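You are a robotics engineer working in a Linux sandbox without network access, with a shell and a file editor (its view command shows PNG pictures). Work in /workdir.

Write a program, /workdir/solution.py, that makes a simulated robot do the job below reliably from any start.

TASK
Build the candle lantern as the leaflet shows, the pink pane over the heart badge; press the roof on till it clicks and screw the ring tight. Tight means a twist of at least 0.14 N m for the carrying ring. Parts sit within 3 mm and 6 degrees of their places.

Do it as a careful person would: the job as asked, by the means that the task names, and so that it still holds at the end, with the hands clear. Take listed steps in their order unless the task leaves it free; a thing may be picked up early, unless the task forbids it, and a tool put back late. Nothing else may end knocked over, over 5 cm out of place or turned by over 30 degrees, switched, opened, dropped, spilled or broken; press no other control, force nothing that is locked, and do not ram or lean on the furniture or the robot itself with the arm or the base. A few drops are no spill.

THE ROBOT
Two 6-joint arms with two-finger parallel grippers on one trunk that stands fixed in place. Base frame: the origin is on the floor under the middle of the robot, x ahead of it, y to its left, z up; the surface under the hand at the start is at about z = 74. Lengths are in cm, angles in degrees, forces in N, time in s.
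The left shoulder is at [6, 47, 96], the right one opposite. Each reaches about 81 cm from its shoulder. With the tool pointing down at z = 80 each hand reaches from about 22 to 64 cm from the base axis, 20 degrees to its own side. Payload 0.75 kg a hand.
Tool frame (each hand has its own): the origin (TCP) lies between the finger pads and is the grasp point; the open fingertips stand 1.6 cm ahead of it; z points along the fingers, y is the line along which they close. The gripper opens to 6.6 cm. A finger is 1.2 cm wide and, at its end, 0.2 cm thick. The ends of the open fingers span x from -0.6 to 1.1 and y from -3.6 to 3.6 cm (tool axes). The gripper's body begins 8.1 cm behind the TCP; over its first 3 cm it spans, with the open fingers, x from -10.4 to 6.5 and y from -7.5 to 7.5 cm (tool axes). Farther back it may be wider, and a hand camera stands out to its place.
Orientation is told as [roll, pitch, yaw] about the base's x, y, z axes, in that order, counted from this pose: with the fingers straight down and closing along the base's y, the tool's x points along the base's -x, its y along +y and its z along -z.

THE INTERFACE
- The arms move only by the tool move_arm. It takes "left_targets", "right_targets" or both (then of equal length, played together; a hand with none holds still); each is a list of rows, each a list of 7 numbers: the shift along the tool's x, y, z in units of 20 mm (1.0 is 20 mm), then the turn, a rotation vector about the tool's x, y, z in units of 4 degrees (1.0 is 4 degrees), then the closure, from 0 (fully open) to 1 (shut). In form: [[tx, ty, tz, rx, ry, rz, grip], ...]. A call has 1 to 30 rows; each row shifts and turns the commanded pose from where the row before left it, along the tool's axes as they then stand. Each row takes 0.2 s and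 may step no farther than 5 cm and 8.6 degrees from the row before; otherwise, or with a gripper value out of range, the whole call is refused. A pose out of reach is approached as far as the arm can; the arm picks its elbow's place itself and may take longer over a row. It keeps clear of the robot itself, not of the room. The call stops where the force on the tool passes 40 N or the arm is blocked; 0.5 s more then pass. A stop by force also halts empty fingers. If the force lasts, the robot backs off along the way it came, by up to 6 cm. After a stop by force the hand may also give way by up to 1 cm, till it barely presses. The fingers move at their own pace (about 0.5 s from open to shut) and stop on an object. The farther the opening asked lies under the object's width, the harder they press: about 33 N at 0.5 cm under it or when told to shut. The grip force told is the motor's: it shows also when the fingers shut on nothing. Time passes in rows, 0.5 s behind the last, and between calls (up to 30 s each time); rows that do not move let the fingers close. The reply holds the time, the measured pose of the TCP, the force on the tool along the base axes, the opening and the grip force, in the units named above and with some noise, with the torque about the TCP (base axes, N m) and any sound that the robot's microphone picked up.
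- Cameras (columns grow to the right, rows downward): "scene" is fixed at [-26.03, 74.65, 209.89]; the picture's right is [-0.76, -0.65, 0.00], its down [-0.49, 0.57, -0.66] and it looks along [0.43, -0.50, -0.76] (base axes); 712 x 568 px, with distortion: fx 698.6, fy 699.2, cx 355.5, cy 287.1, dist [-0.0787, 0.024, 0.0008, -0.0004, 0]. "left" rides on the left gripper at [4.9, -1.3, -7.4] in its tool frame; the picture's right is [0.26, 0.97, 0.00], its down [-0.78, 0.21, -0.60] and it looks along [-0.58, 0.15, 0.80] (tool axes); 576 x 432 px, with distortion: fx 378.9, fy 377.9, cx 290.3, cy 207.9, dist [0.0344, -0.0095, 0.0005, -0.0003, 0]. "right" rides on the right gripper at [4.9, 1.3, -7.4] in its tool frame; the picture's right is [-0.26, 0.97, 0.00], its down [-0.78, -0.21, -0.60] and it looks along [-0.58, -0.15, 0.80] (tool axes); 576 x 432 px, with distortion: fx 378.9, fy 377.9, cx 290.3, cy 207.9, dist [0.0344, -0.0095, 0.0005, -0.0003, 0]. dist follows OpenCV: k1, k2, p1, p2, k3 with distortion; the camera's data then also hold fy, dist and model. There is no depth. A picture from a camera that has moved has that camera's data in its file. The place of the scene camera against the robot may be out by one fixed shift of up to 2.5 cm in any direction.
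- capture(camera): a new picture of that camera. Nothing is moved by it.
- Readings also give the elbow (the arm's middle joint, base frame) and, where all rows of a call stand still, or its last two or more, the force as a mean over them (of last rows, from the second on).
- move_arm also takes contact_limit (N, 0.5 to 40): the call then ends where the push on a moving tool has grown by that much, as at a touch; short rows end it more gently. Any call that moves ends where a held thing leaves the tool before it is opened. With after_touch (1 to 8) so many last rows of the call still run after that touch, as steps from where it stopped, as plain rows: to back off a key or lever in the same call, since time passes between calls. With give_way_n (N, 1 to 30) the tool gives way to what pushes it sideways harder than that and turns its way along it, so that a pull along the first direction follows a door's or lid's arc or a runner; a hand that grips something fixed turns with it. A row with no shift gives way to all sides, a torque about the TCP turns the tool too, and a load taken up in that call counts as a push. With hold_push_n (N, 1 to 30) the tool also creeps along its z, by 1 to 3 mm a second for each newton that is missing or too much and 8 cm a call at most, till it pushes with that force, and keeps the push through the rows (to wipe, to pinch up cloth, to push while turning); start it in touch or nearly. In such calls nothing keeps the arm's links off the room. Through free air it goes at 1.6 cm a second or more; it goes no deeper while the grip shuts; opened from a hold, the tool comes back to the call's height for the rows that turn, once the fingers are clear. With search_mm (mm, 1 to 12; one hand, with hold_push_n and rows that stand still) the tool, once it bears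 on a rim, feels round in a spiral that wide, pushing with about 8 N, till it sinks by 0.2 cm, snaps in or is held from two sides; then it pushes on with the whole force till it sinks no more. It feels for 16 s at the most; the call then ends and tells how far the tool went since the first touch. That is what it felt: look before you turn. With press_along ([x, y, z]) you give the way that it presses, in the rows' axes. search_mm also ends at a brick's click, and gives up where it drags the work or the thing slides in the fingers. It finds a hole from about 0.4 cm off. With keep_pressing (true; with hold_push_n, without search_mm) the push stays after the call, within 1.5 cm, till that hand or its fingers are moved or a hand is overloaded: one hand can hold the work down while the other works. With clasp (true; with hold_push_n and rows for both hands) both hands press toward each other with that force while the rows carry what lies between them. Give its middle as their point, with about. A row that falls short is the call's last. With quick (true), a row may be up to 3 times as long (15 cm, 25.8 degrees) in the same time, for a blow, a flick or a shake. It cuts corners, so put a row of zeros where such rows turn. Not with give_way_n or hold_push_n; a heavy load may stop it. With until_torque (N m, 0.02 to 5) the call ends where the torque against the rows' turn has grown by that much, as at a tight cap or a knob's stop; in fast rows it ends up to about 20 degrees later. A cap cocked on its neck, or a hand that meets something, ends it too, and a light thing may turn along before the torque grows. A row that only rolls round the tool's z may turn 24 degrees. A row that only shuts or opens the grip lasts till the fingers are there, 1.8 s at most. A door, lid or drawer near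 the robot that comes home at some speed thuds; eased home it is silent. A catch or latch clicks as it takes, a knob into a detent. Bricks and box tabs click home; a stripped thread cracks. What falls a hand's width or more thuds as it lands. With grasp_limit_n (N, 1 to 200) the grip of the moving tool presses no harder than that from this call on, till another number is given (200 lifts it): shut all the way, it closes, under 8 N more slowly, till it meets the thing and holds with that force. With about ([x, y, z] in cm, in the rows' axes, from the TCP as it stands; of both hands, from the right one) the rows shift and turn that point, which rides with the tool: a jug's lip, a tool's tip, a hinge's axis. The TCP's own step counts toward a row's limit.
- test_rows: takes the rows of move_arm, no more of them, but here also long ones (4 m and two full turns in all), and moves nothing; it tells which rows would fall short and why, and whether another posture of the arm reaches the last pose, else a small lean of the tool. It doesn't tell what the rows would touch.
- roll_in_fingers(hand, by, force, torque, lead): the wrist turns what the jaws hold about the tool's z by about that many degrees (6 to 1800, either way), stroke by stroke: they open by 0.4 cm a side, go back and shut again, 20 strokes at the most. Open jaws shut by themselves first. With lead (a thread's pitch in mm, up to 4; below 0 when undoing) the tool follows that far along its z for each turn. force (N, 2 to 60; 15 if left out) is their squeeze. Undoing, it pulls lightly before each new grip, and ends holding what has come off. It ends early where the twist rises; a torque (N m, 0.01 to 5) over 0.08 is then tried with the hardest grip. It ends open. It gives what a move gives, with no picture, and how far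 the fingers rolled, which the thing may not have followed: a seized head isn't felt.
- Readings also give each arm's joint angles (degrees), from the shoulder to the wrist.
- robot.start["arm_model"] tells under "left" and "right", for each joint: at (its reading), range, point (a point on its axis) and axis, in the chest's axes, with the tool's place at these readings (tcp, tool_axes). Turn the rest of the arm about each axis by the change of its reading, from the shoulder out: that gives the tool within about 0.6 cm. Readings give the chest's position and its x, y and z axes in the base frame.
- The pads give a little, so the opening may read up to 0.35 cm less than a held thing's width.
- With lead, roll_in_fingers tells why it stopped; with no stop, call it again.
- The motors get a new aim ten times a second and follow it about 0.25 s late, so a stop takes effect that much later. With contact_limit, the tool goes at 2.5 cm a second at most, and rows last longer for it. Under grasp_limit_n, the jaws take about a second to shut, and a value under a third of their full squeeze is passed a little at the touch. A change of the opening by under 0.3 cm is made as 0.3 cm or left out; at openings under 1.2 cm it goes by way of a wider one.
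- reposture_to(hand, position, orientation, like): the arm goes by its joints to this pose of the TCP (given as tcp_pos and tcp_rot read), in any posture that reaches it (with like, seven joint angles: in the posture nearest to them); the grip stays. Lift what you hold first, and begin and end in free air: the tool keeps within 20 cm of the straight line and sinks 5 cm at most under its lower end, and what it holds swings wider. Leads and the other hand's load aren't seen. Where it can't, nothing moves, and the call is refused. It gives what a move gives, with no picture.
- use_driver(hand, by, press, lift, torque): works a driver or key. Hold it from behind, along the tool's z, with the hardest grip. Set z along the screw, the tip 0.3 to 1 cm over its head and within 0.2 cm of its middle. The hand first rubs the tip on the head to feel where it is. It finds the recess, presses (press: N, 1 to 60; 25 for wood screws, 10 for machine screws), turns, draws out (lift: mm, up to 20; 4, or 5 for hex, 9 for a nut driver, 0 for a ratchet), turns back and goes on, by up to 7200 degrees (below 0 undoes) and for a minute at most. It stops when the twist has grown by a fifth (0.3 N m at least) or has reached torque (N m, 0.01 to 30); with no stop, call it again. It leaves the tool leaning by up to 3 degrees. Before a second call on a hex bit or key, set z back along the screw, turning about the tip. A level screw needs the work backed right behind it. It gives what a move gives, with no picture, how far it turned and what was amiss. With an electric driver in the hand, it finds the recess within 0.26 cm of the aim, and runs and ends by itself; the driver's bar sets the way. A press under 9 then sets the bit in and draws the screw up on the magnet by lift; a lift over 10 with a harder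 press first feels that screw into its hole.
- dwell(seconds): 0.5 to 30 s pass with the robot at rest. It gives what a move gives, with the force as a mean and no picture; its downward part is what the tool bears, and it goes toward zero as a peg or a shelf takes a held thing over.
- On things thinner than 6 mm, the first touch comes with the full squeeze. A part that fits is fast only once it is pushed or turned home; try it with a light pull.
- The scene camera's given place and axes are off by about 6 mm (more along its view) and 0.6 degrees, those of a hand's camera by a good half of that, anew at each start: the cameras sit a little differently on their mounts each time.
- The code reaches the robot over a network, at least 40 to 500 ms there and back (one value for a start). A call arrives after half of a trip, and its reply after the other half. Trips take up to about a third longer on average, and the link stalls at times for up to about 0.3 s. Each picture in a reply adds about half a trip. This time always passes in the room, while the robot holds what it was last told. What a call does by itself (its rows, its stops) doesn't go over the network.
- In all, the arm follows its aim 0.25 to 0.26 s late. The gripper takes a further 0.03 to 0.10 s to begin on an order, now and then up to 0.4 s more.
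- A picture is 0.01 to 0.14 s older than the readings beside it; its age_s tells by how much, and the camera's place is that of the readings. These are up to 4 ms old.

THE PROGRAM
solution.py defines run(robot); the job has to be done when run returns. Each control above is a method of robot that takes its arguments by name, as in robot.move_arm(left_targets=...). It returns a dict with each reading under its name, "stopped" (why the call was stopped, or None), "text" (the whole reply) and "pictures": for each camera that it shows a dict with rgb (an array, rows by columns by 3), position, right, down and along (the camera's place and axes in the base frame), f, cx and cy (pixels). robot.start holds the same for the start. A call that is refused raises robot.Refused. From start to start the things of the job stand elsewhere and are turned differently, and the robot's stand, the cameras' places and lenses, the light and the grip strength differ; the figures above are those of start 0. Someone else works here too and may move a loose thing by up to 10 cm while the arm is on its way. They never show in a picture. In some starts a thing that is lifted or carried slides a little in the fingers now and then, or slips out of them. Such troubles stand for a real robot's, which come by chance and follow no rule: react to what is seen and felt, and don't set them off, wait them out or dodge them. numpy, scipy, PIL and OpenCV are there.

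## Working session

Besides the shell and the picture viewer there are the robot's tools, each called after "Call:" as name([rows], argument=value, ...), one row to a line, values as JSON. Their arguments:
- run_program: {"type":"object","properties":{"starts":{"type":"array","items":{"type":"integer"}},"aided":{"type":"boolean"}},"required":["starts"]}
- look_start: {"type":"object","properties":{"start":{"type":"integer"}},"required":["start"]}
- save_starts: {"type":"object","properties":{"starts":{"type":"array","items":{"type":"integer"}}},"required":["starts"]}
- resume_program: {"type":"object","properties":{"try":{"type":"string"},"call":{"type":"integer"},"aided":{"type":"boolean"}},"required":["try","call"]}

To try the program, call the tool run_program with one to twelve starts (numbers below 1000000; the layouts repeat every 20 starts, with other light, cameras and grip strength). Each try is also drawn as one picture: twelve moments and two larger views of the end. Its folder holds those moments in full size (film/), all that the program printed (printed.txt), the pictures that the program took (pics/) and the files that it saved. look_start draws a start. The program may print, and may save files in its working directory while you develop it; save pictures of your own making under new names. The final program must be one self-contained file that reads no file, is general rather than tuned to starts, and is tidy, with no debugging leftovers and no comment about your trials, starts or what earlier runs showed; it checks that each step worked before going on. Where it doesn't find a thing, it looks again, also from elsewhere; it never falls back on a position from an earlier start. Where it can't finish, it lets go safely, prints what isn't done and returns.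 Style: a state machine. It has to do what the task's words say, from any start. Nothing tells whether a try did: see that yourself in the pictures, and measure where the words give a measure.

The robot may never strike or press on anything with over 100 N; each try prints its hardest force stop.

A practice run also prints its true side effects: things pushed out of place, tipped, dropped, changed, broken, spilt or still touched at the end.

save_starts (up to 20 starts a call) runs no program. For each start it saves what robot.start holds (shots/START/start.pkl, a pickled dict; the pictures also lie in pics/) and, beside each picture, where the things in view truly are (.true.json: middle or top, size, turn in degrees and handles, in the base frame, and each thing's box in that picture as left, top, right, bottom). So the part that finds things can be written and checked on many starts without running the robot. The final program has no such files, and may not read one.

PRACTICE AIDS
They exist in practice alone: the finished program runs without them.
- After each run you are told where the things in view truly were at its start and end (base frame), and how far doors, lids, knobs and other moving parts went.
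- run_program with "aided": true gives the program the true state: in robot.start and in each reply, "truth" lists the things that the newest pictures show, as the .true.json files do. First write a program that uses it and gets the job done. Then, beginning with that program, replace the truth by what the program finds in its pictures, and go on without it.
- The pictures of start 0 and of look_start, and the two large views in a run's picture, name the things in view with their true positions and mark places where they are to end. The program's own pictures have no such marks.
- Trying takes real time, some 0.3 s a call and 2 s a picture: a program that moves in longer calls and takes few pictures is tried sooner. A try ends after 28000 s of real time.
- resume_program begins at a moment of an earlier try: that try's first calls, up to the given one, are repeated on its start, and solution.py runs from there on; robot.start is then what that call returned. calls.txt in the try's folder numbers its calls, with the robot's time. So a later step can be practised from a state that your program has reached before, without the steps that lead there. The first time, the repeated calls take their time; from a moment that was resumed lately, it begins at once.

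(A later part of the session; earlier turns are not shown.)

```bash
cd /workdir && cat src/i_job.py
```

```text
# ----------------------------------------------------------------------------------------------
# The job
# ----------------------------------------------------------------------------------------------
ORDER = ["candle", *PANES, "roof", "ring"]
PANE_SEAT, SEATS = 1.6, {"candle": 1.6, "roof": 11.05}  # heights in the frame


def pane_slot(index):
    return turn(Z, 90 * index) @ shift(0, -GROOVE, PANE_SEAT)


def pane_grasps():
    return [Grasp(shift(z=PANE_HEIGHT - 1.2) @ hand_down(0, lean), 0.3, 2.0, abs(lean) / 5)
            for lean in (-30, -20, -10, 0, 10, 20, 30, 38, 45)]


def post_grasps():
    middle = (POST_IN + POST_OUT) / 2
    return [Grasp(turn(Z, 90 * side) @ shift(-middle, end * middle, 6.0) @ hand_down(0, lean), POST_OUT - POST_IN, 3.0)
            for side in range(4) for end in (1, -1) for lean in (25, 35, 45, 58)]


def candle_grasps():
    return [Grasp(shift(z=CANDLE_HEIGHT - 0.7) @ hand_down(0), 2 * CANDLE_RADIUS, 5.6)]


def raising_candle_grasps():
    return [Grasp(shift(z=3.4) @ hand_down(0, lean) @ shift(z=-0.3), 2 * CANDLE_RADIUS, 5.8, abs(abs(lean) - 45) / 3)
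            for lean in (-55, -50, -45, -40, 40, 45, 50, 55)]


def moving_candle_grasps():
    return [Grasp(shift(z=CANDLE_HEIGHT / 2) @ hand_down(0, lean) @ shift(z=-0.4), 2 * CANDLE_RADIUS, opening,
                  abs(abs(lean) - 90) / 3 - opening) for lean in (-110, -90, -70, 70, 90, 110) for opening in (5.8, 4.8)]


def roof_grasps():
    return [Grasp(shift(z=4.3) @ hand_down(yaw, lean) @ shift(z=-0.8), 3.0, 5.0, abs(lean) / 3)
            for yaw in (0, 45) for lean in (0, 12, 24)]


def ring_grasps():
    return [Grasp(shift(z=LOOP_MIDDLE + 0.2) @ hand_down(90) @ shift(x=-0.08), 3.4, 5.4)]


def screwing_grasp():
    """The fingers flat on both faces of the loop, with their tips in its hole."""
    return Grasp(shift(z=3.6) @ hand_down(0), 0.4, 5.4)


def tip_grasp(tool, depth, width, opening, cost):
    """A grasp with a point at a depth behind the middle of the fingertips."""
    return Grasp(tool @ shift(-0.34, 0.0, depth - 1.6), width, opening, cost - 20 * depth, 0.15)


def raising_ring_grasps():
    return [tip_grasp(shift(z=LOOP_MIDDLE) @ hand_down(90, lean) @ shift(x=np.sign(-lean) * -0.1), depth,
                      3.55, 5.2, 0.0)
            for lean in (-72, -66, -60, -54, 54, 60, 66, 72) for depth in (0.25, 0.35, 0.45, 0.6)]


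def moving_ring_grasps():
    """Grasps square to the loop: across the collar, across the loop, or with one finger inside the loop."""
    flat, grasps = shift(z=LOOP_MIDDLE) @ turn(X, -90), []
    for lean, yaw in itertools.product((0, -12, 12, -25, 25), (90, 270)):
        hand, cost = hand_down(yaw, lean), abs(lean) / 5
        grasps += [tip_grasp(shift(z=0.45) @ turn(Z, roll) @ turn(X, -90) @ hand, 0.55, 2.04, 3.4, cost + abs(roll) / 10)
                   for roll in (0, -15, 15, -30, 30)]
        grasps += [tip_grasp(flat @ turn(Z, turned) @ hand, 0.4, 3.55, 5.2, cost + abs(turned) / 10)
                   for turned in (0, -25, 25, -45, 45)]
        grasps += [tip_grasp(flat @ turn(Z, turned) @ shift(x=1.6 * side) @ hand, 0.35, 0.6, 1.8, cost + 15)
                   for turned in (0, -40, 40) for side in (1, -1)]
    return grasps


class Job:
    """The steps of the job as the states of a machine; each returns the next."""

    def __init__(self, robot):
        self.things = make_things()
        self.rig = Rig(robot, self.things)
        self.eyes = Eyes(self.rig)
        self.hands = Hands(self.rig, self.eyes)
        self.frame, self.left, self.right = self.things["frame"], self.rig.left, self.rig.right
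        self.site = None  # where the frame was last brought

    # -- What comes next

    @property
    def part(self):
        return next((self.things[name] for name in ORDER if self.things[name].holder is None), None)

    def survey(self):
        self.eyes.survey()
        return self.pick_step

    def check_frame(self):
        self.eyes.confirm_frame()
        return self.pick_step

    def pick_step(self):
        part = self.part
        if part is None:
            return self.finish
        if self.stretch(self.frame.place) > 57.0 and (self.site is None or gap(self.site, self.frame.place)[0] > 2.5):
            return self.bring_frame
        if part not in (self.left.load, self.right.load):
            return self.fetch_part
        return self.fit_pane if part.name in PANES else getattr(self, "fit_" + part.name)

    def recover(self):
        """Gets the hands clear after a setback."""
        for arm in self.rig.arms:
            if arm.load and not self.hands.holds(arm):
                arm.load = None
            if not arm.load and arm.opening < 2.0:
                self.rig.set_fingers(arm, 2.0)
            self.rig.park(arm)
        return self.survey if self.eyes.table_edge is None else self.check_frame

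    def finish(self):
        """Puts back what a hand still holds, takes both hands away and tells what is not done."""
        for arm in self.rig.arms:
            try:
                if arm.load and self.hands.holds(arm):
                    self.hands.set_down(arm, arm.origin)
                arm.load = None
                self.rig.park(arm)
                self.rig.set_fingers(arm, FULL_OPENING)
            except Setback as setback:
                print(f"The {arm.side} hand is not clear: {setback}.")
        missing = [name for name in ORDER if self.things[name].holder is None]
        print(f"Not done: the {', the '.join(missing)}." if missing else "The lantern is built.")
        return None

    # -- Bringing the frame within reach of both hands

    def stretch(self, place):
        """How far from its shoulder a wrist has to go at the most for a frame at this place."""
        lean = np.radians(25)
        wrists = [[apply(place @ pane_slot(index), (way * HAND * np.sin(lean), 0, 19.5 + HAND * np.cos(lean)))
                   for way in (1, -1)] for index in range(4)]
        return max(np.linalg.norm(wrists - self.left.shoulder, axis=2).min(1).max(),
                   norm(apply(place, (21.5 + HAND) * Z) - self.right.shoulder))

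    def frame_room(self, place):
        """How far a frame at this place is from other things and from the table's edge."""
        room = apply(place, box((-5, 5), (-5, 5), (0,)))[:, 0].min() - self.eyes.table_edge + 1.0
        for thing in others_than(self.frame, self.things):
            room = separation((self.frame.body, place), (thing.body, thing.place), room)
        return room

    def plan_move(self):
        """The arm, grasp and course that take the frame to the best place that it can be slid to."""
        start, yaw = self.frame.place, yaw_of(self.frame.place)
        sites = [upright(x, y, TABLE, yaw + turned) for x in np.arange(28, 48, 1.5) for y in np.arange(-16, 10, 1.5)
                 for turned in range(-45, 46, 15)]
        costs = [max(self.stretch(site), 55.0) + 0.02 * sum(gap(start, site)) for site in sites]
        least = min(self.frame_room(start) - 0.2, 0.8)
        for index in np.argsort(costs):
            site = sites[index]
            if costs[index] > self.stretch(start):
                break
            if self.frame_room(site) < 1.5:
                continue
            for bend in (0, -4, 4, -8, 8):
                middle = shift(y=bend) @ blend(start, site, 0.5)
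                course = [blend(a, b, share) for a, b in ((start, middle), (middle, site))
                          for share in np.linspace(0, 1, int(gap(a, b)[0]) + 3)[1:]]
                if all(self.frame_room(place) > least for place in course):
                    for arm in [arm for arm in self.rig.arms[::-1] if not arm.load]:
                        grasp, _ = self.hands.choose(arm, self.frame, [
                            grasp for grasp in post_grasps() if self.can_lead(arm, grasp, course)], [site], 0.0)
                        if grasp:
                            return arm, grasp, course
                    break
        return None

    def can_lead(self, arm, grasp, course):
        return (np.isfinite(strain(arm, [place @ grasp.tool for place in course]))
                and all(self.hands.room(arm, self.frame, grasp, place, (0.0,)) > 0.3 for place in course[::2]))

    def bring_frame(self):
        plan, self.site = self.plan_move(), self.frame.place
        if plan is None:
            return self.pick_step
        arm, grasp, course = plan
        debug("move", arm.side, self.frame.place, course[-1], self.stretch(course[-1]))  # DBG
        self.site = course[-1]
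        self.hands.take(arm, self.frame, grasp)
        try:
            self.rig.follow(arm, [arm.solve(place @ inv(arm.hold)) for place in course], free=False)
        finally:
            self.hands.let_go(arm, grasp.opening)
        return self.check_frame

    # -- Standing lying parts up

    def free_spots(self, arm, thing):
        """The handiest few free places on the table or on the roof's board."""
        board, spots = self.things["roof board"], []
        for x, y in itertools.product(np.arange(self.eyes.table_edge + 5.0, 56.0, 2.0), np.arange(-50.0, 0.0, 2.0)):
            spot, others = np.array([x, y, TABLE]), others_than(thing, self.things)
            if board.place is not None and (np.abs(apply(inv(board.place), spot)[:2]) < (5.0, 7.8)).all():
                spot, others = spot + BOARD * Z, [other for other in others if other is not board]
                pegs = apply(board.place, [(3.4, -6.2, 0), (-3.4, 6.2, 0)])
                if np.linalg.norm((pegs - spot)[:, :2], axis=1).min() < 4.0:
                    continue
            room = min(other.body.distance(apply(inv(other.place), spot + [0.5 * Z, 3 * Z]), 12.0) for other in others)
            if room > 4.5 and y > self.things["next table"].place[1, 3] + 6.0:
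                spots.append((abs(norm((spot - arm.shoulder)[:2]) - 40.0) / 2 - room, spot))
        chosen = []
        for _, spot in sorted(spots, key=lambda pair: pair[0]):
            if len(chosen) < 3 and all(norm(spot - other) > 7.0 for other in chosen):
                chosen.append(spot)
        return [shift(*spot) @ turn(Z, yaw) for spot in chosen for yaw in range(0, 360, 30)]

    def raise_part(self, thing, raising, moving, standing, lying):
        """Stands a lying thing up or, where the hand cannot get at it for that, lays it where it can."""
        arm, hands, found = self.right, self.hands, thing.place
        spots = self.free_spots(arm, thing)
        stands = [spot @ stance for spot in spots for stance in standing]
        grasp, place = hands.choose(arm, thing, raising, stands, 3.0, 0.03)
        if grasp is None:
            beds = []
            for spot in spots:
                thing.place = spot @ lying
                if len(beds) < 10 and hands.choose(arm, thing, raising[1::4], stands, 3.0, 0.03)[0]:
                    beds.append(spot @ lying)
            thing.place = found
            grasp, place = hands.choose(arm, thing, moving, beds, 3.0, 0.03)
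        if grasp is None:
            raise Setback(f"the {thing.name} lies where the hand cannot take it")
        hands.take(arm, thing, grasp)
        hands.lift(arm, 5.0)
        hands.set_down(arm, place)

    # -- The parts

    def seats(self, part):
        """The places at which a part sits right in the frame."""
        if part.name == "ring":
            return [self.things["roof"].place @ upright(0, 0, KNOB_TOP, yaw) for yaw in range(0, 360, 15)]
        seat = pane_slot(PANES.index(part.name)) if part.name in PANES else shift(z=SEATS[part.name])
        return [self.frame.place @ seat @ twin for twin in part.twins[::6 if part.name == "candle" else 1]]

    def fetch_part(self):
        part, rig = self.part, self.rig
        arm = self.left if part.name in PANES else self.right
        rig.park(rig.other(arm))
        for each in rig.arms:
            rig.set_fingers(each, FULL_OPENING)
        self.eyes.locate(arm, part)
        if part.name == "candle" and abs(part.place[2, 2]) < 0.9:
            self.eyes.find_wick(arm, part)
            self.raise_part(part, raising_candle_grasps(), moving_candle_grasps(), [np.eye(4)],
                            shift(z=CANDLE_RADIUS) @ turn(Y, 90) @ shift(z=-CANDLE_HEIGHT / 2))
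            return self.fetch_part
        if part.name == "ring" and part.place[2, 2] < 0.9:
            self.raise_part(part, raising_ring_grasps(), moving_ring_grasps(),
                            [shift(z=abs(tilt) / 55) @ turn(X, tilt) for tilt in (0, -10, 10)],
                            shift(z=0.74) @ turn(X, 102) @ shift(z=-2.3))
            return self.fetch_part
        if part.name == "candle":
            part.place = upright(*part.middle[:2], part.middle[2] - CANDLE_HEIGHT / 2)
        grasps = {"candle": candle_grasps, "roof": roof_grasps, "ring": ring_grasps}.get(part.name, pane_grasps)()
        grasp, _ = self.hands.choose(arm, part, grasps, self.seats(part), self.mouth(part) + 1.0)
        if grasp is None:
            raise Setback(f"the {part.name} is out of reach")
        self.hands.take(arm, part, grasp)
        self.hands.lift(arm, 3.5)
        return self.pick_step

    @staticmethod
    def mouth(part):
        """How high over its seat a part is clear of the lantern."""
        return {"candle": POST_TOP - SEATS["candle"], "roof": 1.5, "ring": 0.8}.get(part.name, POST_TOP - PANE_SEAT)

    def hover(self, arm, roll=None):
        """Brings the held part over the most convenient of its seats, or the one nearest a roll of the tool."""
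        height = self.mouth(arm.load) + 1.2

        def cost(seat):
            tool = seat @ inv(arm.hold)
            return strain(arm, [tool, shift(z=height) @ tool]) if roll is None else abs(arm.solve(tool)[5] - roll)

        seat = min(self.seats(arm.load), key=cost)
        self.rig.travel(arm, arm.solve(shift(z=height) @ seat @ inv(arm.hold)))
        self.hands.check_hold(arm)
        return seat

    def insert(self, arm, seat, mouth, depth, watch):
        """Gets the held part past the mouth of its seat, measuring it anew whenever it fails to."""
        for _ in range(3):
            if self.hands.enter(arm, seat, mouth, depth):
                return
            watch()
        raise Setback(f"the {arm.load.name} does not go into its place")

    def leave(self, arm, seat):
        part = arm.load
        self.hands.let_go(arm, arm.grasp.opening)
        self.rig.park(arm)
        part.place = seat
        return self.check_part

    def check_part(self):
        part = self.part
        debug("SITS", part.name, self.eyes.sits(part, self.things["roof"] if part.name == "ring" else self.frame))  # DBG
        part.fit_to(self.frame, part.place)
        self.rig.setbacks = 0
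        return self.pick_step

    def fit_candle(self):
        arm, hands = self.right, self.hands
        seat, slack = self.hover(arm), (0.4, 0.4, 0.5, 3.0, 3.0, 1.0)
        hands.watch(arm, self.frame, apply(seat, 8.0 * Z), 28, slack)
        self.rig.glide(arm, shift(z=self.mouth(arm.load)) @ seat @ inv(arm.hold))
        self.rig.glide(arm, shift(z=2.2) @ seat @ inv(arm.hold), 1.0)
        self.insert(arm, seat, 1.0, 1.1, lambda: hands.watch(arm, self.frame, apply(seat, 3.0 * Z), 28, slack))
        reached = hands.sink(arm, seat, -0.5)
        debug("seated", reached)  # DBG
        return self.leave(arm, seat)

    def fit_pane(self):
        arm, hands = self.left, self.hands
        seat = self.hover(arm)
        watch = functools.partial(hands.watch, arm, self.frame, apply(seat, 9.0 * Z), 28, (0.4, 0.2, 0.4, 1.0, 4.0, 1.0))
        watch()
        self.insert(arm, seat, self.mouth(arm.load), 0.8, watch)
        self.rig.glide(arm, shift(z=1.0) @ seat @ inv(arm.hold), 0.8, free=False)
        reached = hands.sink(arm, seat, -0.4)
        debug("seated", reached)  # DBG
        return self.leave(arm, seat)

    def fit_roof(self):
        arm, hands = self.right, self.hands
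        seat = self.hover(arm)
        watch = functools.partial(hands.watch, arm, self.frame, apply(seat, -Z), 28, (0.4, 0.4, 0.4, 4.0, 4.0, 4.0))
        watch()
        self.insert(arm, seat, 0.75, 0.8, watch)
        if not hands.press_home(arm):
            hands.lift(arm, 2.5)
            raise Setback("the roof does not click")
        return self.leave(arm, seat)

    def fit_ring(self):
        arm, hands, ring = self.right, self.hands, self.part
        seat = self.hover(arm, -130.0)
        watch = functools.partial(hands.watch, arm, self.things["roof"], seat[:3, 3], 22, (0.4, 0.3, 0.4, 5.0, 5.0, 5.0))
        watch()
        self.insert(arm, seat, 0.8, 0.65, watch)
        self.rig.park(self.left)
        arm.load, ring.place = None, seat
        hands.stroke(arm, ring, False)
        return self.screw_ring

    def screw_ring(self):
        arm, rig, ring, grasp = self.right, self.rig, self.part, screwing_grasp()
        for _ in range(14):
            goal = min((ring.place @ twin @ grasp.tool for twin in ring.twins),
                       key=lambda tool: abs(arm.solve(tool)[5] + 75.0))
            rig.follow(arm, arm.sweep(arm.joints, arm.solve(goal)))
            rig.settle(arm, goal, 0.07, tries=3)
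            rig.set_fingers(arm, 0.0)
            debug("regrasp", arm.joints[5], arm.opening)  # DBG
            if not 0.08 < arm.opening < 0.8:
                self.hands.let_go(arm, grasp.opening)
                raise Setback("the fingers missed the ring")
            if self.hands.stroke(arm, ring, True):
                break
        else:
            raise Setback("the ring does not get tight")
        self.hands.let_go(arm, grasp.opening)
        rig.park(arm)
        self.eyes.calibration.unpin(upright(*ring.place[:2, 3], TABLE, yaw_of(self.frame.place)), 1.0)
        self.eyes.circle_frame(self.left, ((0, 15), (50, 15)))
        ring.place = self.things["roof"].place @ upright(0, 0, KNOB_TOP, yaw_of(ring.place) - yaw_of(self.things["roof"].place))
        return self.check_part


def run(robot):
    job = Job(robot)
    state = job.survey
    state = resume(job, state)  # DBG
    while state:
        checkpoint(job, state)  # DBG
        try:
            state = state()
        except Setback as setback:
            print(f"Setback: {setback}.")
            debug("SETBACK", setback)  # DBG
            job.rig.setbacks += 1
            state = job.recover if job.rig.setbacks < 6 else job.finish
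```

```bash
cd /workdir && cat src/h_hands.py
```

```text
# ----------------------------------------------------------------------------------------------
# Taking, carrying and fitting things
# ----------------------------------------------------------------------------------------------
RUNNING_TWIST, TIGHT_TWIST = 0.22, 0.42  # N m as read, which includes about 0.1 of friction in wrist and thread


class Grasp:
    """A pose of the tool in a thing's axes, the width that the fingers then hold, and how wide they open for it.

    The dip lowers the hand a little farther, for the fingertips to rest on what a flat thing lies on.
    """

    def __init__(self, tool, width, opening, cost=0.0, dip=0.0):
        self.tool, self.width, self.opening, self.cost, self.dip = tool, width, opening, cost, dip


def strain(arm, tools):
    """How awkward the worst of some tool poses is for an arm; infinite out of its reach."""
    ease = min(arm.ease(arm.solve(tool)) for tool in tools)
    return max(30.0 - ease, 0.0) ** 2 / 20 if ease > 2.0 else np.inf


class Hands:
    APPROACH = 5.0

    def __init__(self, rig, eyes):
        self.rig, self.eyes, self.things = rig, eyes, rig.things

    def room(self, arm, thing, grasp, place, backs=(0.0, 2.0, APPROACH)):
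        """The least room that the open hand has on its way to or from a grasp."""
        was, thing.place = thing.place, place
        room = min(self.rig.clearance(arm, arm.solve(place @ grasp.tool @ shift(z=-back)), grasp.opening, limit=0.8)
                   for back in backs)
        thing.place = was
        return room

    def choose(self, arm, thing, grasps, places, lift, room=0.25):
        """The easiest grasp that both takes the thing and leaves it at one of the places, and that place.

        The thing's axes are turned to those of its twin that the grasp is meant for.
        """
        options = []
        for grasp in grasps:
            starts = [(start, grasp.cost + self.rig.vary(4.0) + 30 * abs((start @ grasp.tool)[2, 1])
                       + strain(arm, [start @ grasp.tool, start @ grasp.tool @ shift(z=-self.APPROACH)]))
                      for start in (thing.place @ twin for twin in thing.twins)]
            starts = [(cost, start) for start, cost in starts if np.isfinite(cost)]
            if starts:
                ends = [(strain(arm, [place @ grasp.tool, shift(z=lift) @ place @ grasp.tool]), place) for place in places]
                ends = [(cost, place) for cost, place in ends if np.isfinite(cost)]
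                if ends:
                    options.append((min(cost for cost, _ in starts) + min(cost for cost, _ in ends), grasp, starts, ends))
        best = (np.inf, None, None, None)
        for bound, grasp, starts, ends in sorted(options, key=lambda option: option[0]):
            if bound >= best[0]:
                break
            picks = []
            for side in (starts, ends):
                picks += itertools.islice(((cost, place) for cost, place in sorted(side, key=lambda pair: pair[0])
                                           if self.room(arm, thing, grasp, place) > room), 1)
                if not picks:
                    break
            if len(picks) == 2 and picks[0][0] + picks[1][0] < best[0]:
                best = (picks[0][0] + picks[1][0], grasp, picks[0][1], picks[1][1])
        if best[1]:
            thing.place = best[2]
            debug("chosen", thing.name, best[0], best[2] @ best[1].tool, best[3] @ best[1].tool, best[1].width)  # DBG
        return best[1], best[3]

    def take(self, arm, thing, grasp):
        """Closes the fingers on a thing, after a last look at it from close by."""
        rig = self.rig
        rig.set_fingers(arm, grasp.opening)
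        rig.travel(arm, arm.solve(thing.place @ grasp.tool @ shift(z=-self.APPROACH)))
        picture, plumb = rig.look(arm), np.abs(thing.place[2, :3]) > 0.8
        slack = np.concatenate([np.where(plumb, 0.02, 0.2), np.where(plumb, 1.5, 0.5)])
        fit = refit(thing, [picture], self.things, thing.place, (14, 10, 6, 4), slack, thing.from_above, 0.55)
        snap("take", picture, [(thing, fit.place if fit else thing.place)])  # DBG
        debug("last look", thing.name, fit and (fit.support, fit.matched, offset(thing.place, fit.place) * [10, 10, 10, 57, 57, 57]))  # DBG
        if fit is None:
            raise Setback(f"the {thing.name} is no longer where it was")
        goal = fit.place @ grasp.tool
        rig.glide(arm, goal @ shift(z=-2.0))
        if grasp.dip:
            rig.glide(arm, shift(z=0.35) @ goal, 0.7)
            rig.settle(arm, shift(z=0.35) @ goal, 0.08, tries=3)
            rig.glide(arm, shift(z=-grasp.dip) @ goal, 0.2, free=False)
        else:
            rig.glide(arm, goal, 0.7)
            rig.settle(arm, goal, 0.12, tries=3)
        rig.set_fingers(arm, 0.0)
        debug("closed", arm.opening, grasp.width, offset(goal, arm.tool) * [10, 10, 10, 57, 57, 57])  # DBG
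        if not -0.45 < arm.opening - grasp.width < 0.3 or arm.opening < 0.1:
            self.let_go(arm, grasp.opening)
            raise Setback(f"the fingers missed the {thing.name}")
        held, across = inv(fit.place) @ arm.tool, grasp.tool[:3, 1]
        held = pose(swing(held[:3, 1], across) @ held[:3, :3],
                    held[:3, 3] - across * (across @ (held[:3, 3] - grasp.tool[:3, 3])))
        arm.load, arm.hold, arm.grasp, arm.origin = thing, inv(held), grasp, fit.place
        thing.place = arm.tool @ arm.hold

    def let_go(self, arm, opening):
        arm.load = None
        self.rig.set_fingers(arm, opening)
        self.rig.glide(arm, arm.tool @ shift(z=-self.APPROACH))

    def lift(self, arm, height):
        self.rig.glide(arm, shift(z=height) @ arm.tool, 1.0)
        self.check_hold(arm)

    @staticmethod
    def holds(arm):
        return arm.opening > max(arm.grasp.width - 0.6, 0.1)

    def check_hold(self, arm):
        if not self.holds(arm):
            thing, arm.load = arm.load, None
            raise Setback(f"the {thing.name} has slipped out of the fingers")

    def set_down(self, arm, place):
        """Puts the held thing on a surface and leaves it there."""
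        rig, goal = self.rig, place @ inv(arm.hold)
        rig.travel(arm, arm.solve(shift(z=2.5) @ goal))
        self.check_hold(arm)
        rig.glide(arm, shift(z=0.4) @ goal, 1.0)
        rig.glide(arm, shift(z=-0.2) @ goal, 0.25, free=False)
        self.let_go(arm, arm.grasp.opening)

    def watch(self, arm, base, point, distance, slack):
        """Corrects the held thing's pose in the fingers, with the other hand looking at a point of a base thing."""
        thing = arm.load
        pictures = self.eyes.two_views(self.rig.other(arm), point, (-38, 22), distance, base)
        if thing.name not in PANES:
            pictures.append(self.rig.look(arm))
        self.check_hold(arm)
        step = self.eyes.gauge(thing, base, pictures, slack)
        if step is None:
            raise Setback(f"the {thing.name} is not seen in the fingers")
        thing.place = nudge(thing.place, step)
        arm.hold = inv(arm.tool) @ thing.place

    def sink(self, arm, seat, height):
        """Lowers the held thing to a height over its seat; returns the height that it gets to."""
        goal = shift(z=height) @ seat @ inv(arm.hold)
        self.rig.glide(arm, goal, 0.3, free=False, start=shift(z=arm.tool[2, 3] - goal[2, 3]) @ goal)
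        return arm.load.place[2, 3] - seat[2, 3]

    def enter(self, arm, seat, mouth, depth):
        """Tries to get the held thing's foot a depth past the mouth of its seat, which is at a height over that."""
        rig, tip = self.rig, arm.hold[:3, 3]
        for _ in range(4):
            hover = shift(z=mouth + 0.25) @ seat @ inv(arm.hold)
            rig.glide(arm, hover, 0.7)
            rig.settle(arm, hover, 0.07, tip, 4)
            debug("hover", offset(shift(z=mouth) @ seat, arm.load.place)[:3] @ seat[:3, :3] * 10)  # DBG
            reached = self.sink(arm, seat, mouth - depth)
            debug("sunk", offset(shift(z=mouth) @ seat, arm.load.place)[:3] @ seat[:3, :3] * 10)  # DBG
            self.check_hold(arm)
            if reached < mouth - 0.55 * depth:
                return True
        rig.glide(arm, shift(z=1.0) @ hover)
        return False

    def press_home(self, arm):
        """Presses the held thing down harder and harder till it clicks; tells if it did."""
        posture, pushed, self.rig.heard = arm.joints, 0.0, ""
        for force in (14.0, 21.0, 26.0, 30.0, 34.0, 37.0):
            stopped, pushed = self.rig.push(arm, posture, np.linspace(pushed, force, 6)), force
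            debug("push", force, self.rig.reply["right_contact_force"], arm.tool[:3, 3] - arm.tool_at(posture)[:3, 3])  # DBG
            if stopped or self.rig.heard:
                break
        if not stopped:
            self.rig.push(arm, posture, np.linspace(pushed, 0.0, 4))
        return bool(self.rig.heard)

    def stroke(self, arm, ring, may_tighten):
        """Gives the ring in the fingers half a turn and lets it go; tells if it came to a stop.

        The hand bears down all the while, which keeps the lantern from tipping or turning along.
        """
        rig, start, posture = self.rig, arm.tool, arm.joints
        sweep, stuck = min(180.0, JOINT_RANGE[5, 1] - 6.0 - posture[5]), False
        while not stuck and arm.joints[5] - posture[5] < sweep - 9.0:
            done = arm.joints[5] - posture[5]
            rig.push(arm, posture, (3.0, 6.0, 9.0), done + 3.0)
            stopped = arm.twist < RUNNING_TWIST and rig.push(
                arm, posture, 9.0, np.linspace(done + 6.0, sweep, int((sweep - done) / 6.0)), until_torque=0.12)
            debug("stroke", arm.joints[5] - posture[5], arm.twist, arm.opening, (arm.tool[:3, 3] - start[:3, 3]) * 10)  # DBG
            if stopped or arm.twist > RUNNING_TWIST:
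                stuck = self.tighten(arm, TIGHT_TWIST if may_tighten else RUNNING_TWIST + 0.05)
        motion = arm.tool @ inv(start)
        axis = ring.place[:2, 3] + motion[:2, 3] + (motion[:2, :2] - np.eye(2)) @ start[:2, 3]
        if abs(yaw_of(motion)) > 120.0:
            axis = np.linalg.solve(np.eye(2) - motion[:2, :2], motion[:2, 3])
        ring.place = upright(*axis, ring.place[2, 3], yaw_of(ring.place) + yaw_of(motion))
        rig.push(arm, arm.joints, (6.0, 3.0, 0.0))
        rig.set_fingers(arm, 5.4)
        return stuck

    def tighten(self, arm, twist):
        """Turns on degree by degree; tells if the twist rose to the given one and did not stay that of a free thread."""
        posture, twists = arm.joints, []
        self.rig.push(arm, posture, (9.0, 13.0, 16.0))
        while len(twists) < (14 if max(twists, default=0.0) > RUNNING_TWIST else 5):
            self.rig.push(arm, posture, 16.0, len(twists) + 1.0)
            twists.append(arm.twist)
            debug("tighten", arm.twist, arm.joints[5] - posture[5], arm.opening)  # DBG
            if arm.twist > twist:
                return True
        return np.mean(twists[-5:]) > 0.3
```

```bash
cd /workdir && cat src/f_rig.py src/c_arm.py
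```

```text
# ----------------------------------------------------------------------------------------------
# Moving and looking
# ----------------------------------------------------------------------------------------------
class Setback(Exception):
    """A step did not go as meant."""


def hand_down(yaw, lean=0.0, bank=0.0):
    """A tool's orientation: its camera looks along the yaw, and the fingers lean that way from straight down."""
    return turn(Z, yaw) @ pose(TOOL_DOWN) @ turn(Y, -lean) @ turn(X, bank)


class Rig:
    """Both arms and their cameras, among the things that are known so far."""

    def __init__(self, robot, things):
        self.robot, self.things = robot, things
        self.arms = self.left, self.right = Arm("left", robot.start), Arm("right", robot.start)
        self.heard = ""
        self.setbacks, self.dice = 0, np.random.default_rng(0)

    def vary(self, step):
        """A random change that grows with each setback, so that a step is not tried the same way again."""
        return self.dice.uniform(-step, step) * min(self.setbacks, 3)

    def other(self, arm):
        return self.right if arm is self.left else self.left

    # -- Keeping clear

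    def bodies(self, arm, joints, opening):
        """The arm's (body, place) pairs: forearm and palm first, then the fingers and what they hold."""
        chain = arm.true_links(joints)
        out = [(FOREARM_BODY, chain[2]), (PALM_BODY, chain[-1]), (finger_body(round(opening, 1)), chain[-1])]
        return out + ([(arm.load.body, chain[-1] @ arm.hold)] if arm.load else [])

    def clearance(self, arm, joints, opening=None, limit=2.0):
        """The least distance of the arm and its load from everything."""
        other = self.other(arm)
        near = [(thing.name, thing.body, thing.place) for thing in self.things.values()
                if thing.place is not None and thing not in (arm.load, other.load)]
        near += [("stand", STAND_BODY, np.eye(4))]
        near += [("arm", *pair) for pair in self.bodies(other, other.joints, other.opening)]
        for index, (body, place) in enumerate(self.bodies(arm, joints, arm.opening if opening is None else opening)):
            bulky = 0.3 if index < 2 else 0.0
            limit = min(limit, float((body.skin @ place[2, :3]).min() + place[2, 3] - TABLE - bulky))
            for name, *pair in near:
                spare = 1.5 if name == "arm" else bulky
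                limit = separation((body, place), pair, limit + spare) - spare
        return limit

    def raised(self, arm, joints, height):
        """The posture with the tool lifted to a height, and drawn in where that is out of reach."""
        tool = arm.tool_at(joints)
        if tool[2, 3] >= height:
            return joints
        tool = shift(z=height - tool[2, 3]) @ tool
        inward = unit((arm.shoulder - apply(tool, -HAND * Z)) * (1, 1, 0))
        for _ in range(30):
            lifted = arm.solve(tool)
            if lifted[2] > JOINT_RANGE[2, 0] + 10:
                break
            tool = shift(*inward) @ tool
        lifted[5] = joints[5] + wrap(lifted[5] - joints[5])
        return np.clip(lifted, *JOINT_RANGE.T)

    def exits(self, arm, joints, low):
        """Ways out of a posture into free air, each a list of postures."""
        backed = arm.solve(arm.tool_at(joints) @ shift(z=-6.0))
        starts = [[]] + ([[backed]] if arm.ease(backed) > 0 and abs(backed[5] - joints[5]) < 90 else [])
        heights = (low + 4, low + 8, low + 13, low + 19, TABLE + 36)
        return starts + [start + [self.raised(arm, ([joints] + start)[-1], height)] for start in starts
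                         for height in heights if height > arm.tool_at(([joints] + start)[-1])[2, 3] + 1.0]

    def route(self, arm, goal):
        """The postures by way of which the arm gets to a goal without touching anything, or None."""
        here, checked = arm.joints, {}
        ends = [(arm.tool_at(end), self.clearance(arm, end)) for end in (here, goal)]

        def needed(joints, room):
            tool = arm.tool_at(joints)
            return min([room] + [has - 0.2 + 0.06 * room * max(gap(tool, end)[0] - 2.0, 0.0) for end, has in ends])

        def free(a, b, room):
            key = (a.tobytes(), b.tobytes(), room)
            if key not in checked:
                checked[key] = all(self.clearance(arm, joints) > needed(joints, room) for joints in arm.sweep(a, b))
            return checked[key]

        def effort(way):
            return sum(15.0 + np.abs(b - a).max() + 2 * gap(arm.tool_at(a), arm.tool_at(b))[0]
                       for a, b in zip(way, way[1:]))

        low = min(tool[2, 3] for tool, _ in ends)
        outs, ins = self.exits(arm, here, low), self.exits(arm, goal, low)
        for room in (1.6, 0.7):
            if free(here, goal, room):
                return [goal]
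            leaving, coming = ([way for way in ([end] + way for way in ways)
                                if all(free(a, b, room) for a, b in zip(way, way[1:]))]
                               for end, ways in ((here, outs), (goal, ins)))
            for middle in ([], [self.rest(arm, (here[5] + goal[5]) / 2)]):
                for way in sorted((out + middle + back[::-1] for out in leaving for back in coming), key=effort):
                    if all(free(a, b, room) for a, b in zip(way, way[1:])):
                        return way[1:]
        return None

    @staticmethod
    def rest(arm, roll):
        """A posture high up on the arm's own side."""
        return np.array([-np.sign(arm.shoulder[1]) * 22.0, -18.0, 95.0, 0.0, 100.0, roll])

    # -- Moving

    def send(self, arm, rows, **options):
        """Plays rows; returns why they were cut short, if they were."""
        for first in range(0, len(rows), 30):
            try:
                reply = self.robot.move_arm(**{arm.side + "_targets": rows[first:first + 30]}, **options)
            except self.robot.Refused as refusal:
                raise Setback(f"a move was refused: {refusal}") from refusal
            for each in self.arms:
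                each.read(reply)
            self.reply = reply  # DBG
            if arm.load:
                arm.load.place = arm.tool @ arm.hold
            self.heard += str(reply.get("heard", ""))
            short = [key for key in reply if "out of reach" in key and key.startswith(arm.side)]
            if reply["stopped"] or short:
                arm.restart()
                return reply["stopped"] or short[0]
        return None

    def follow(self, arm, path, free=True):
        """Plays a joint path; a free one is expected to touch nothing."""
        start = arm.joints
        rows, sense = arm.rows_along(path)
        stopped = self.send(arm, rows)
        if stopped:
            raise Setback(f"the {arm.side} arm was stopped: {stopped}")
        if free:
            arm.learn(start, path[-1], sense)

    def glide(self, arm, goal, step=1.5, free=True, start=None):
        """Moves the tool in a straight line."""
        path = arm.line(arm.tool if start is None else start, goal, step)
        if min(arm.ease(joints) for joints in path) < -3.5:
            raise Setback(f"a move is out of the {arm.side} arm's reach")
        self.follow(arm, path, free)

    def travel(self, arm, goal):
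        """Takes the arm to a posture, round whatever is in the way."""
        way = self.route(arm, goal)
        if way is None:
            raise Setback(f"the {arm.side} arm finds no free way")
        for joints in way:
            if np.abs(joints - arm.joints).max() > 1.5 or joints is goal:
                self.follow(arm, arm.sweep(arm.joints, joints))

    def park(self, arm):
        if np.abs(arm.joints - self.rest(arm, 0.0)).max() > 4.0:
            self.travel(arm, self.rest(arm, 0.0))

    def settle(self, arm, goal, tolerance, tip=(0.0, 0.0, 0.0), tries=6):
        """Corrects the tool till a point on it is within a tolerance of its goal across; tells if it got there."""
        for attempt in range(tries + 1):
            miss = offset(arm.tool @ shift(*tip), goal @ shift(*tip))
            if norm(miss[:2]) < tolerance and abs(miss[2]) < 0.1 + tolerance and np.degrees(norm(miss[3:])) < 0.8:
                return True
            if attempt < tries:
                self.follow(arm, [arm.trim(goal, tip)])
        return False

    def push(self, arm, posture, forces, rolls=0.0, **options):
        """Bears straight down from a posture, with a row for each force and roll of the tool."""
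        rows = []
        for force, roll in np.broadcast(forces, rolls):
            rolled = posture + (0, 0, 0, 0, 0, roll)
            rows += arm.rows_to(rolled + arm.bias + arm.wind_up(rolled, force))
        return self.send(arm, rows, **options)

    def set_fingers(self, arm, opening, force=200.0):
        if opening == FULL_OPENING and arm.opening > FULL_OPENING - 0.1:
            return
        arm.grip = float(np.clip(1.0 - opening / FULL_OPENING, 0.0, 1.0))
        self.send(arm, [[0.0] * 6 + [arm.grip]] * 2, grasp_limit_n=force)

    # -- Looking

    def develop(self, arm, data):
        """A picture of an arm's camera, with both hands masked in it."""
        joints = joints_for(arm.shoulder, camera_pose(data) @ inv(arm.nominal_mount))
        arm.greys.append(table_grey(data["rgb"]))
        picture = Picture(data, arm.camera_at(joints), np.median(arm.greys, axis=0))
        picture.arm, picture.joints, other = arm, joints, self.other(arm)
        picture.hide(finger_shape(round(arm.opening, 2)), arm.camera_at(joints) @ inv(arm.mount), 4)
        picture.hide(finger_shape(round(other.opening, 2)) + PALM_SHAPE, other.tool, 5)
        return picture

    def capture(self, arm):
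        return self.robot.capture(camera=arm.side)["pictures"][arm.side]

    def look(self, arm):
        return self.develop(arm, self.capture(arm))

    @staticmethod
    def aim(arm, point, distance, orientation, angle=25.0):
        """The posture with a point at a distance before the camera, seen between the fingers."""
        eye = arm.mount[:3, 3]
        sight = unit((-np.tan(np.radians(angle)), -eye[1] / 12.0, 1.0))
        return arm.solve(shift(*(point - apply(orientation, eye + distance * sight))) @ orientation)

    def fit_mount(self, arm, shots):
        """Finds where the camera really sits from the outline of the open fingers."""
        pictures = [Picture(data, arm.nominal_mount, table_grey(data["rgb"])) for data in shots]
        fit = fit_shape(pictures, finger_shape(FULL_OPENING), np.eye(4), np.array([0.3] * 3 + [0.35] * 3),
                        (20, 14, 8, 5, 3, 2))
        arm.mount = inv(fit.place) @ arm.nominal_mount


class Calibration:
    """A Kalman filter for the errors of both arms and the frame's place, fed with sightings of the frame."""

    SPREAD = np.array([1.5, 0.5, 0.6, 2.8, 2.8, 3.0, 0.7, 0.7, 0.7, 0.3, 0.3, 0.3])

    def __init__(self, arms, frame):
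        self.arms, self.frame = arms, frame
        self.state, self.surprise = np.zeros(27), 0.0
        self.covariance = np.diag(np.concatenate([self.SPREAD, self.SPREAD, np.zeros(3)]) ** 2)

    def unpin(self, place, spread=10.0):
        """Forgets the frame's place, but for a guess."""
        self.state[24:] = place[0, 3], place[1, 3], yaw_of(place)
        self.covariance[24:] = self.covariance[:, 24:] = 0.0
        self.covariance[24:, 24:] = np.diag([spread, spread, 4 * spread]) ** 2
        self.frame.place = upright(*self.state[24:26], TABLE, self.state[26])

    def turn_frame(self, angle):
        self.state[26] = wrap(self.state[26] + angle)
        self.frame.place = upright(*self.state[24:26], TABLE, self.state[26])

    def absorb(self, picture, fit):
        """Takes a sighting in, unless it is at odds with the earlier ones."""
        arm, first = picture.arm, 12 * self.arms.index(picture.arm)
        seen = fit.place @ turn(Z, 90 * round(wrap(self.state[26] - yaw_of(fit.place)) / 90))
        noise = (8 * np.linalg.inv(fit.information + 1e-6 * np.eye(6))
                 + np.diag([0.06] * 3 + [np.radians(0.15)] * 3) ** 2)

        def miss(state):
            camera = arm.camera_at(picture.joints, state[first:first + 12])
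            return offset(picture.camera @ inv(camera) @ upright(*state[24:26], TABLE, state[26]), seen)

        state = self.state
        for _ in range(3):
            now = miss(state)
            slopes = np.column_stack([(now - miss(state + 0.01 * step)) / 0.01 for step in np.eye(27)])
            surprise = now + slopes @ (state - self.state)
            weight = np.linalg.inv(slopes @ self.covariance @ slopes.T + noise)
            gain = self.covariance @ slopes.T @ weight
            state = self.state + gain @ surprise
        self.surprise = float(surprise @ weight @ surprise)
        if self.surprise > 40.0:
            return False
        self.state, self.covariance = state, self.covariance - gain @ slopes @ self.covariance
        self.arms[0].error, self.arms[1].error = state[:12].copy(), state[12:24].copy()
        self.frame.place = upright(*state[24:26], TABLE, state[26])
        picture.camera = arm.camera_at(picture.joints)
        return True


# ----------------------------------------------------------------------------------------------
# The arms. Joints: waist, shoulder, elbow, forearm roll, wrist bend, tool roll
# ----------------------------------------------------------------------------------------------
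UPPER_ARM, FOREARM, HAND = np.array([5.955, 0.0, 30.0]), 30.0, 19.97
JOINT_AXES = (Z, Y, Y, Z, Y, Z)
JOINT_RANGE = np.array([(-170, 170), (-100, 66), (30, 170), (-120, 120), (12, 122), (-171, 171)], float)
JOINT_PLAY = np.array([0.27, 0.66, 0.38, 0.22, 0.04, 0.27])
JOINT_STIFFNESS = np.array([43.0, 265.0, 227.0, 10.4, 37.0, 10.4])  # N m per radian
FULL_OPENING = 6.6


def links(shoulder, joints):
    """The poses after each joint, and last that of the tool."""
    out = [pose(None, shoulder)]
    for angle, axis, length in zip(joints, JOINT_AXES, (0 * Z, 0 * Z, UPPER_ARM, FOREARM * Z, 0 * Z, 0 * Z)):
        out.append(out[-1] @ pose(rot(axis * np.radians(angle)), length))
    return out[1:] + [out[-1] @ shift(z=HAND)]


def joints_for(shoulder, tool):
    """The joint angles for a tool pose, elbow up; a pose out of reach gives a straight elbow."""
    wrist = tool[:3, 3] - HAND * tool[:3, 2] - shoulder
    upper, lean = norm(UPPER_ARM), np.arctan2(UPPER_ARM[0], UPPER_ARM[2])
    bend = np.arccos(np.clip((wrist @ wrist - upper ** 2 - FOREARM ** 2) / (2 * upper * FOREARM), -1.0, 1.0))
    waist = np.arctan2(wrist[1], wrist[0])
    lift = (np.arctan2(np.hypot(wrist[0], wrist[1]), wrist[2]) - lean
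            - np.arctan2(FOREARM * np.sin(bend), upper + FOREARM * np.cos(bend)))
    rest = (rot(Z * waist) @ rot(Y * (lift + bend + lean))).T @ tool[:3, :3]
    return np.degrees([waist, lift, bend + lean, np.arctan2(rest[1, 2], rest[0, 2]),
                       np.arccos(np.clip(rest[2, 2], -1.0, 1.0)), np.arctan2(rest[2, 1], -rest[2, 0])])


def camera_pose(data):
    axes = np.column_stack([data["right"], data["down"], data["along"]])
    return pose(Rotation.from_matrix(axes).as_matrix(), data["position"])


class Arm:
    """One arm: what it reads, by how much that is wrong, and what it was last told."""

    def __init__(self, side, start):
        self.side = side
        self.shoulder = np.add(start["chest position"], start["arm_model"][side]["point"][1])
        self.error = np.zeros(12)  # joint offsets, shift of the shoulder, turn of the camera about the TCP
        self.read(start)
        self.command, self.grip = self.reading, 0.0
        self.bias, self.doubt = np.zeros(6), np.full(6, 4.0)  # of the command against the joints
        self.nominal_mount = self.mount = inv(self.reading) @ camera_pose(start["pictures"][side])
        self.greys = []
        self.load, self.grasp, self.origin = None, None, None  # the thing in the fingers, how and where it was taken
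        self.hold = np.eye(4)  # its pose in the tool's axes

    def read(self, reply):
        angles = Rotation.from_euler("xyz", reply[self.side + "_tcp_rot"], degrees=True)
        self.reading = pose(angles.as_matrix() @ TOOL_DOWN, reply[self.side + "_tcp_pos"])
        self.joints = joints_for(self.shoulder, self.reading)
        self.opening, self.twist = reply[self.side + "_opening"], reply[self.side + "_torque"][2]

    def true_links(self, joints, error=None):
        error = self.error if error is None else error
        return links(self.shoulder + error[6:9], joints + error[:6])

    def tool_at(self, joints):
        return self.true_links(joints)[-1]

    def camera_at(self, joints, error=None):
        error = self.error if error is None else error
        return self.true_links(joints, error)[-1] @ pose(rot(np.radians(error[9:]))) @ self.mount

    @property
    def tool(self):
        return self.tool_at(self.joints)

    def solve(self, tool):
        return joints_for(self.shoulder + self.error[6:9], tool) - self.error[:6]

    @staticmethod
    def ease(joints):
        """How many degrees are left to the nearest end of a joint's useful range."""
        return float(np.min(np.minimum(joints - JOINT_RANGE[:, 0], JOINT_RANGE[:, 1] - joints)))

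    def line(self, start, goal, step=2.0):
        """The joint path that takes the tool straight from one pose to another."""
        distance, angle = gap(start, goal)
        count = int(np.ceil(max(distance / step, angle / 6.0, 1e-9)))
        return [self.solve(blend(start, goal, (k + 1) / count)) for k in range(count)]

    def sweep(self, start, goal):
        """The path that takes the joints evenly from one posture to another."""
        distance, angle = gap(self.tool_at(start), self.tool_at(goal))
        count = int(np.ceil(max(distance / 3.0, angle / 7.0, np.abs(goal - start).max() / 7.5, 1e-9)))
        return [start + (goal - start) * (k + 1) / count for k in range(count)]

    def rows_to(self, joints):
        """The rows that take the command to a posture."""
        goal = links(self.shoulder, joints)[-1]
        distance, angle = gap(self.command, goal)
        count = int(np.ceil(max(distance / 4.8, angle / 8.4, 1e-9)))
        rows = []
        for left in range(count, 0, -1):
            following = blend(self.command, goal, 1.0 / left)
            step = inv(self.command) @ following
            rows.append([*(step[:3, 3] / 2.0).tolist(), *(np.degrees(rotvec(step)) / 4.0).tolist(), self.grip])
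            self.command = following
        return rows

    def rows_along(self, path):
        """Rows for a joint path: each joint is led by its friction's play, and left in the middle of it."""
        rows, before, sense = [], self.joints, np.zeros(6)
        for joints in path:
            sense = np.clip((joints - before) / 0.03, -1.0, 1.0)
            rows += self.rows_to(joints + self.bias + sense * JOINT_PLAY)
            before = joints
        rows += 2 * self.rows_to(path[-1] + self.bias + sense * JOINT_PLAY)
        return rows + self.rows_to(path[-1] + self.bias), sense

    def learn(self, start, goal, sense):
        """Takes a share of what each driven joint missed its goal by into the command's bias."""
        self.doubt += 0.05 + (np.abs(goal - start).max() / 15.0) ** 2
        share = self.doubt / (self.doubt + 1.0) * (np.abs(sense) > 0.99)
        self.bias += share * np.clip(goal - self.joints, -1.5, 1.5)
        self.doubt *= 1.0 - share

    def wind_up(self, joints, force):
        """How far the command has to lie beyond a posture for the tool to push straight down with a force."""
        chain = self.true_links(joints)
        torques = [np.cross(chain[-1][:3, 3] - link[:3, 3], -force * Z) @ link[:3, :3] @ axis / 100
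                   for link, axis in zip(chain, JOINT_AXES)]
        return np.degrees(torques / JOINT_STIFFNESS)

    def restart(self):
        """After a call that was cut short, the command stands where the tool stands."""
        self.command = links(self.shoulder, self.joints + self.bias)[-1]
        self.doubt = np.full(6, 4.0)

    def trim(self, goal, tip):
        """The posture for a small correction of a point on the tool; the wrist alone does it where it can."""
        here = self.tool @ shift(*tip)
        scale = np.concatenate([[0.04, 0.04, 0.15], np.radians([0.6, 0.6, 0.4])])
        wanted = offset(here, goal @ shift(*tip)) / scale
        slopes = np.column_stack([offset(here, self.tool_at(self.joints + step) @ shift(*tip)) / scale
                                  for step in np.eye(6)[3:]])
        turns = np.linalg.lstsq(slopes, wanted, rcond=None)[0]
        if np.abs(wanted - slopes @ turns).max() < 0.8:
            return self.joints + np.concatenate([np.zeros(3), turns])
        return self.solve(goal)
```

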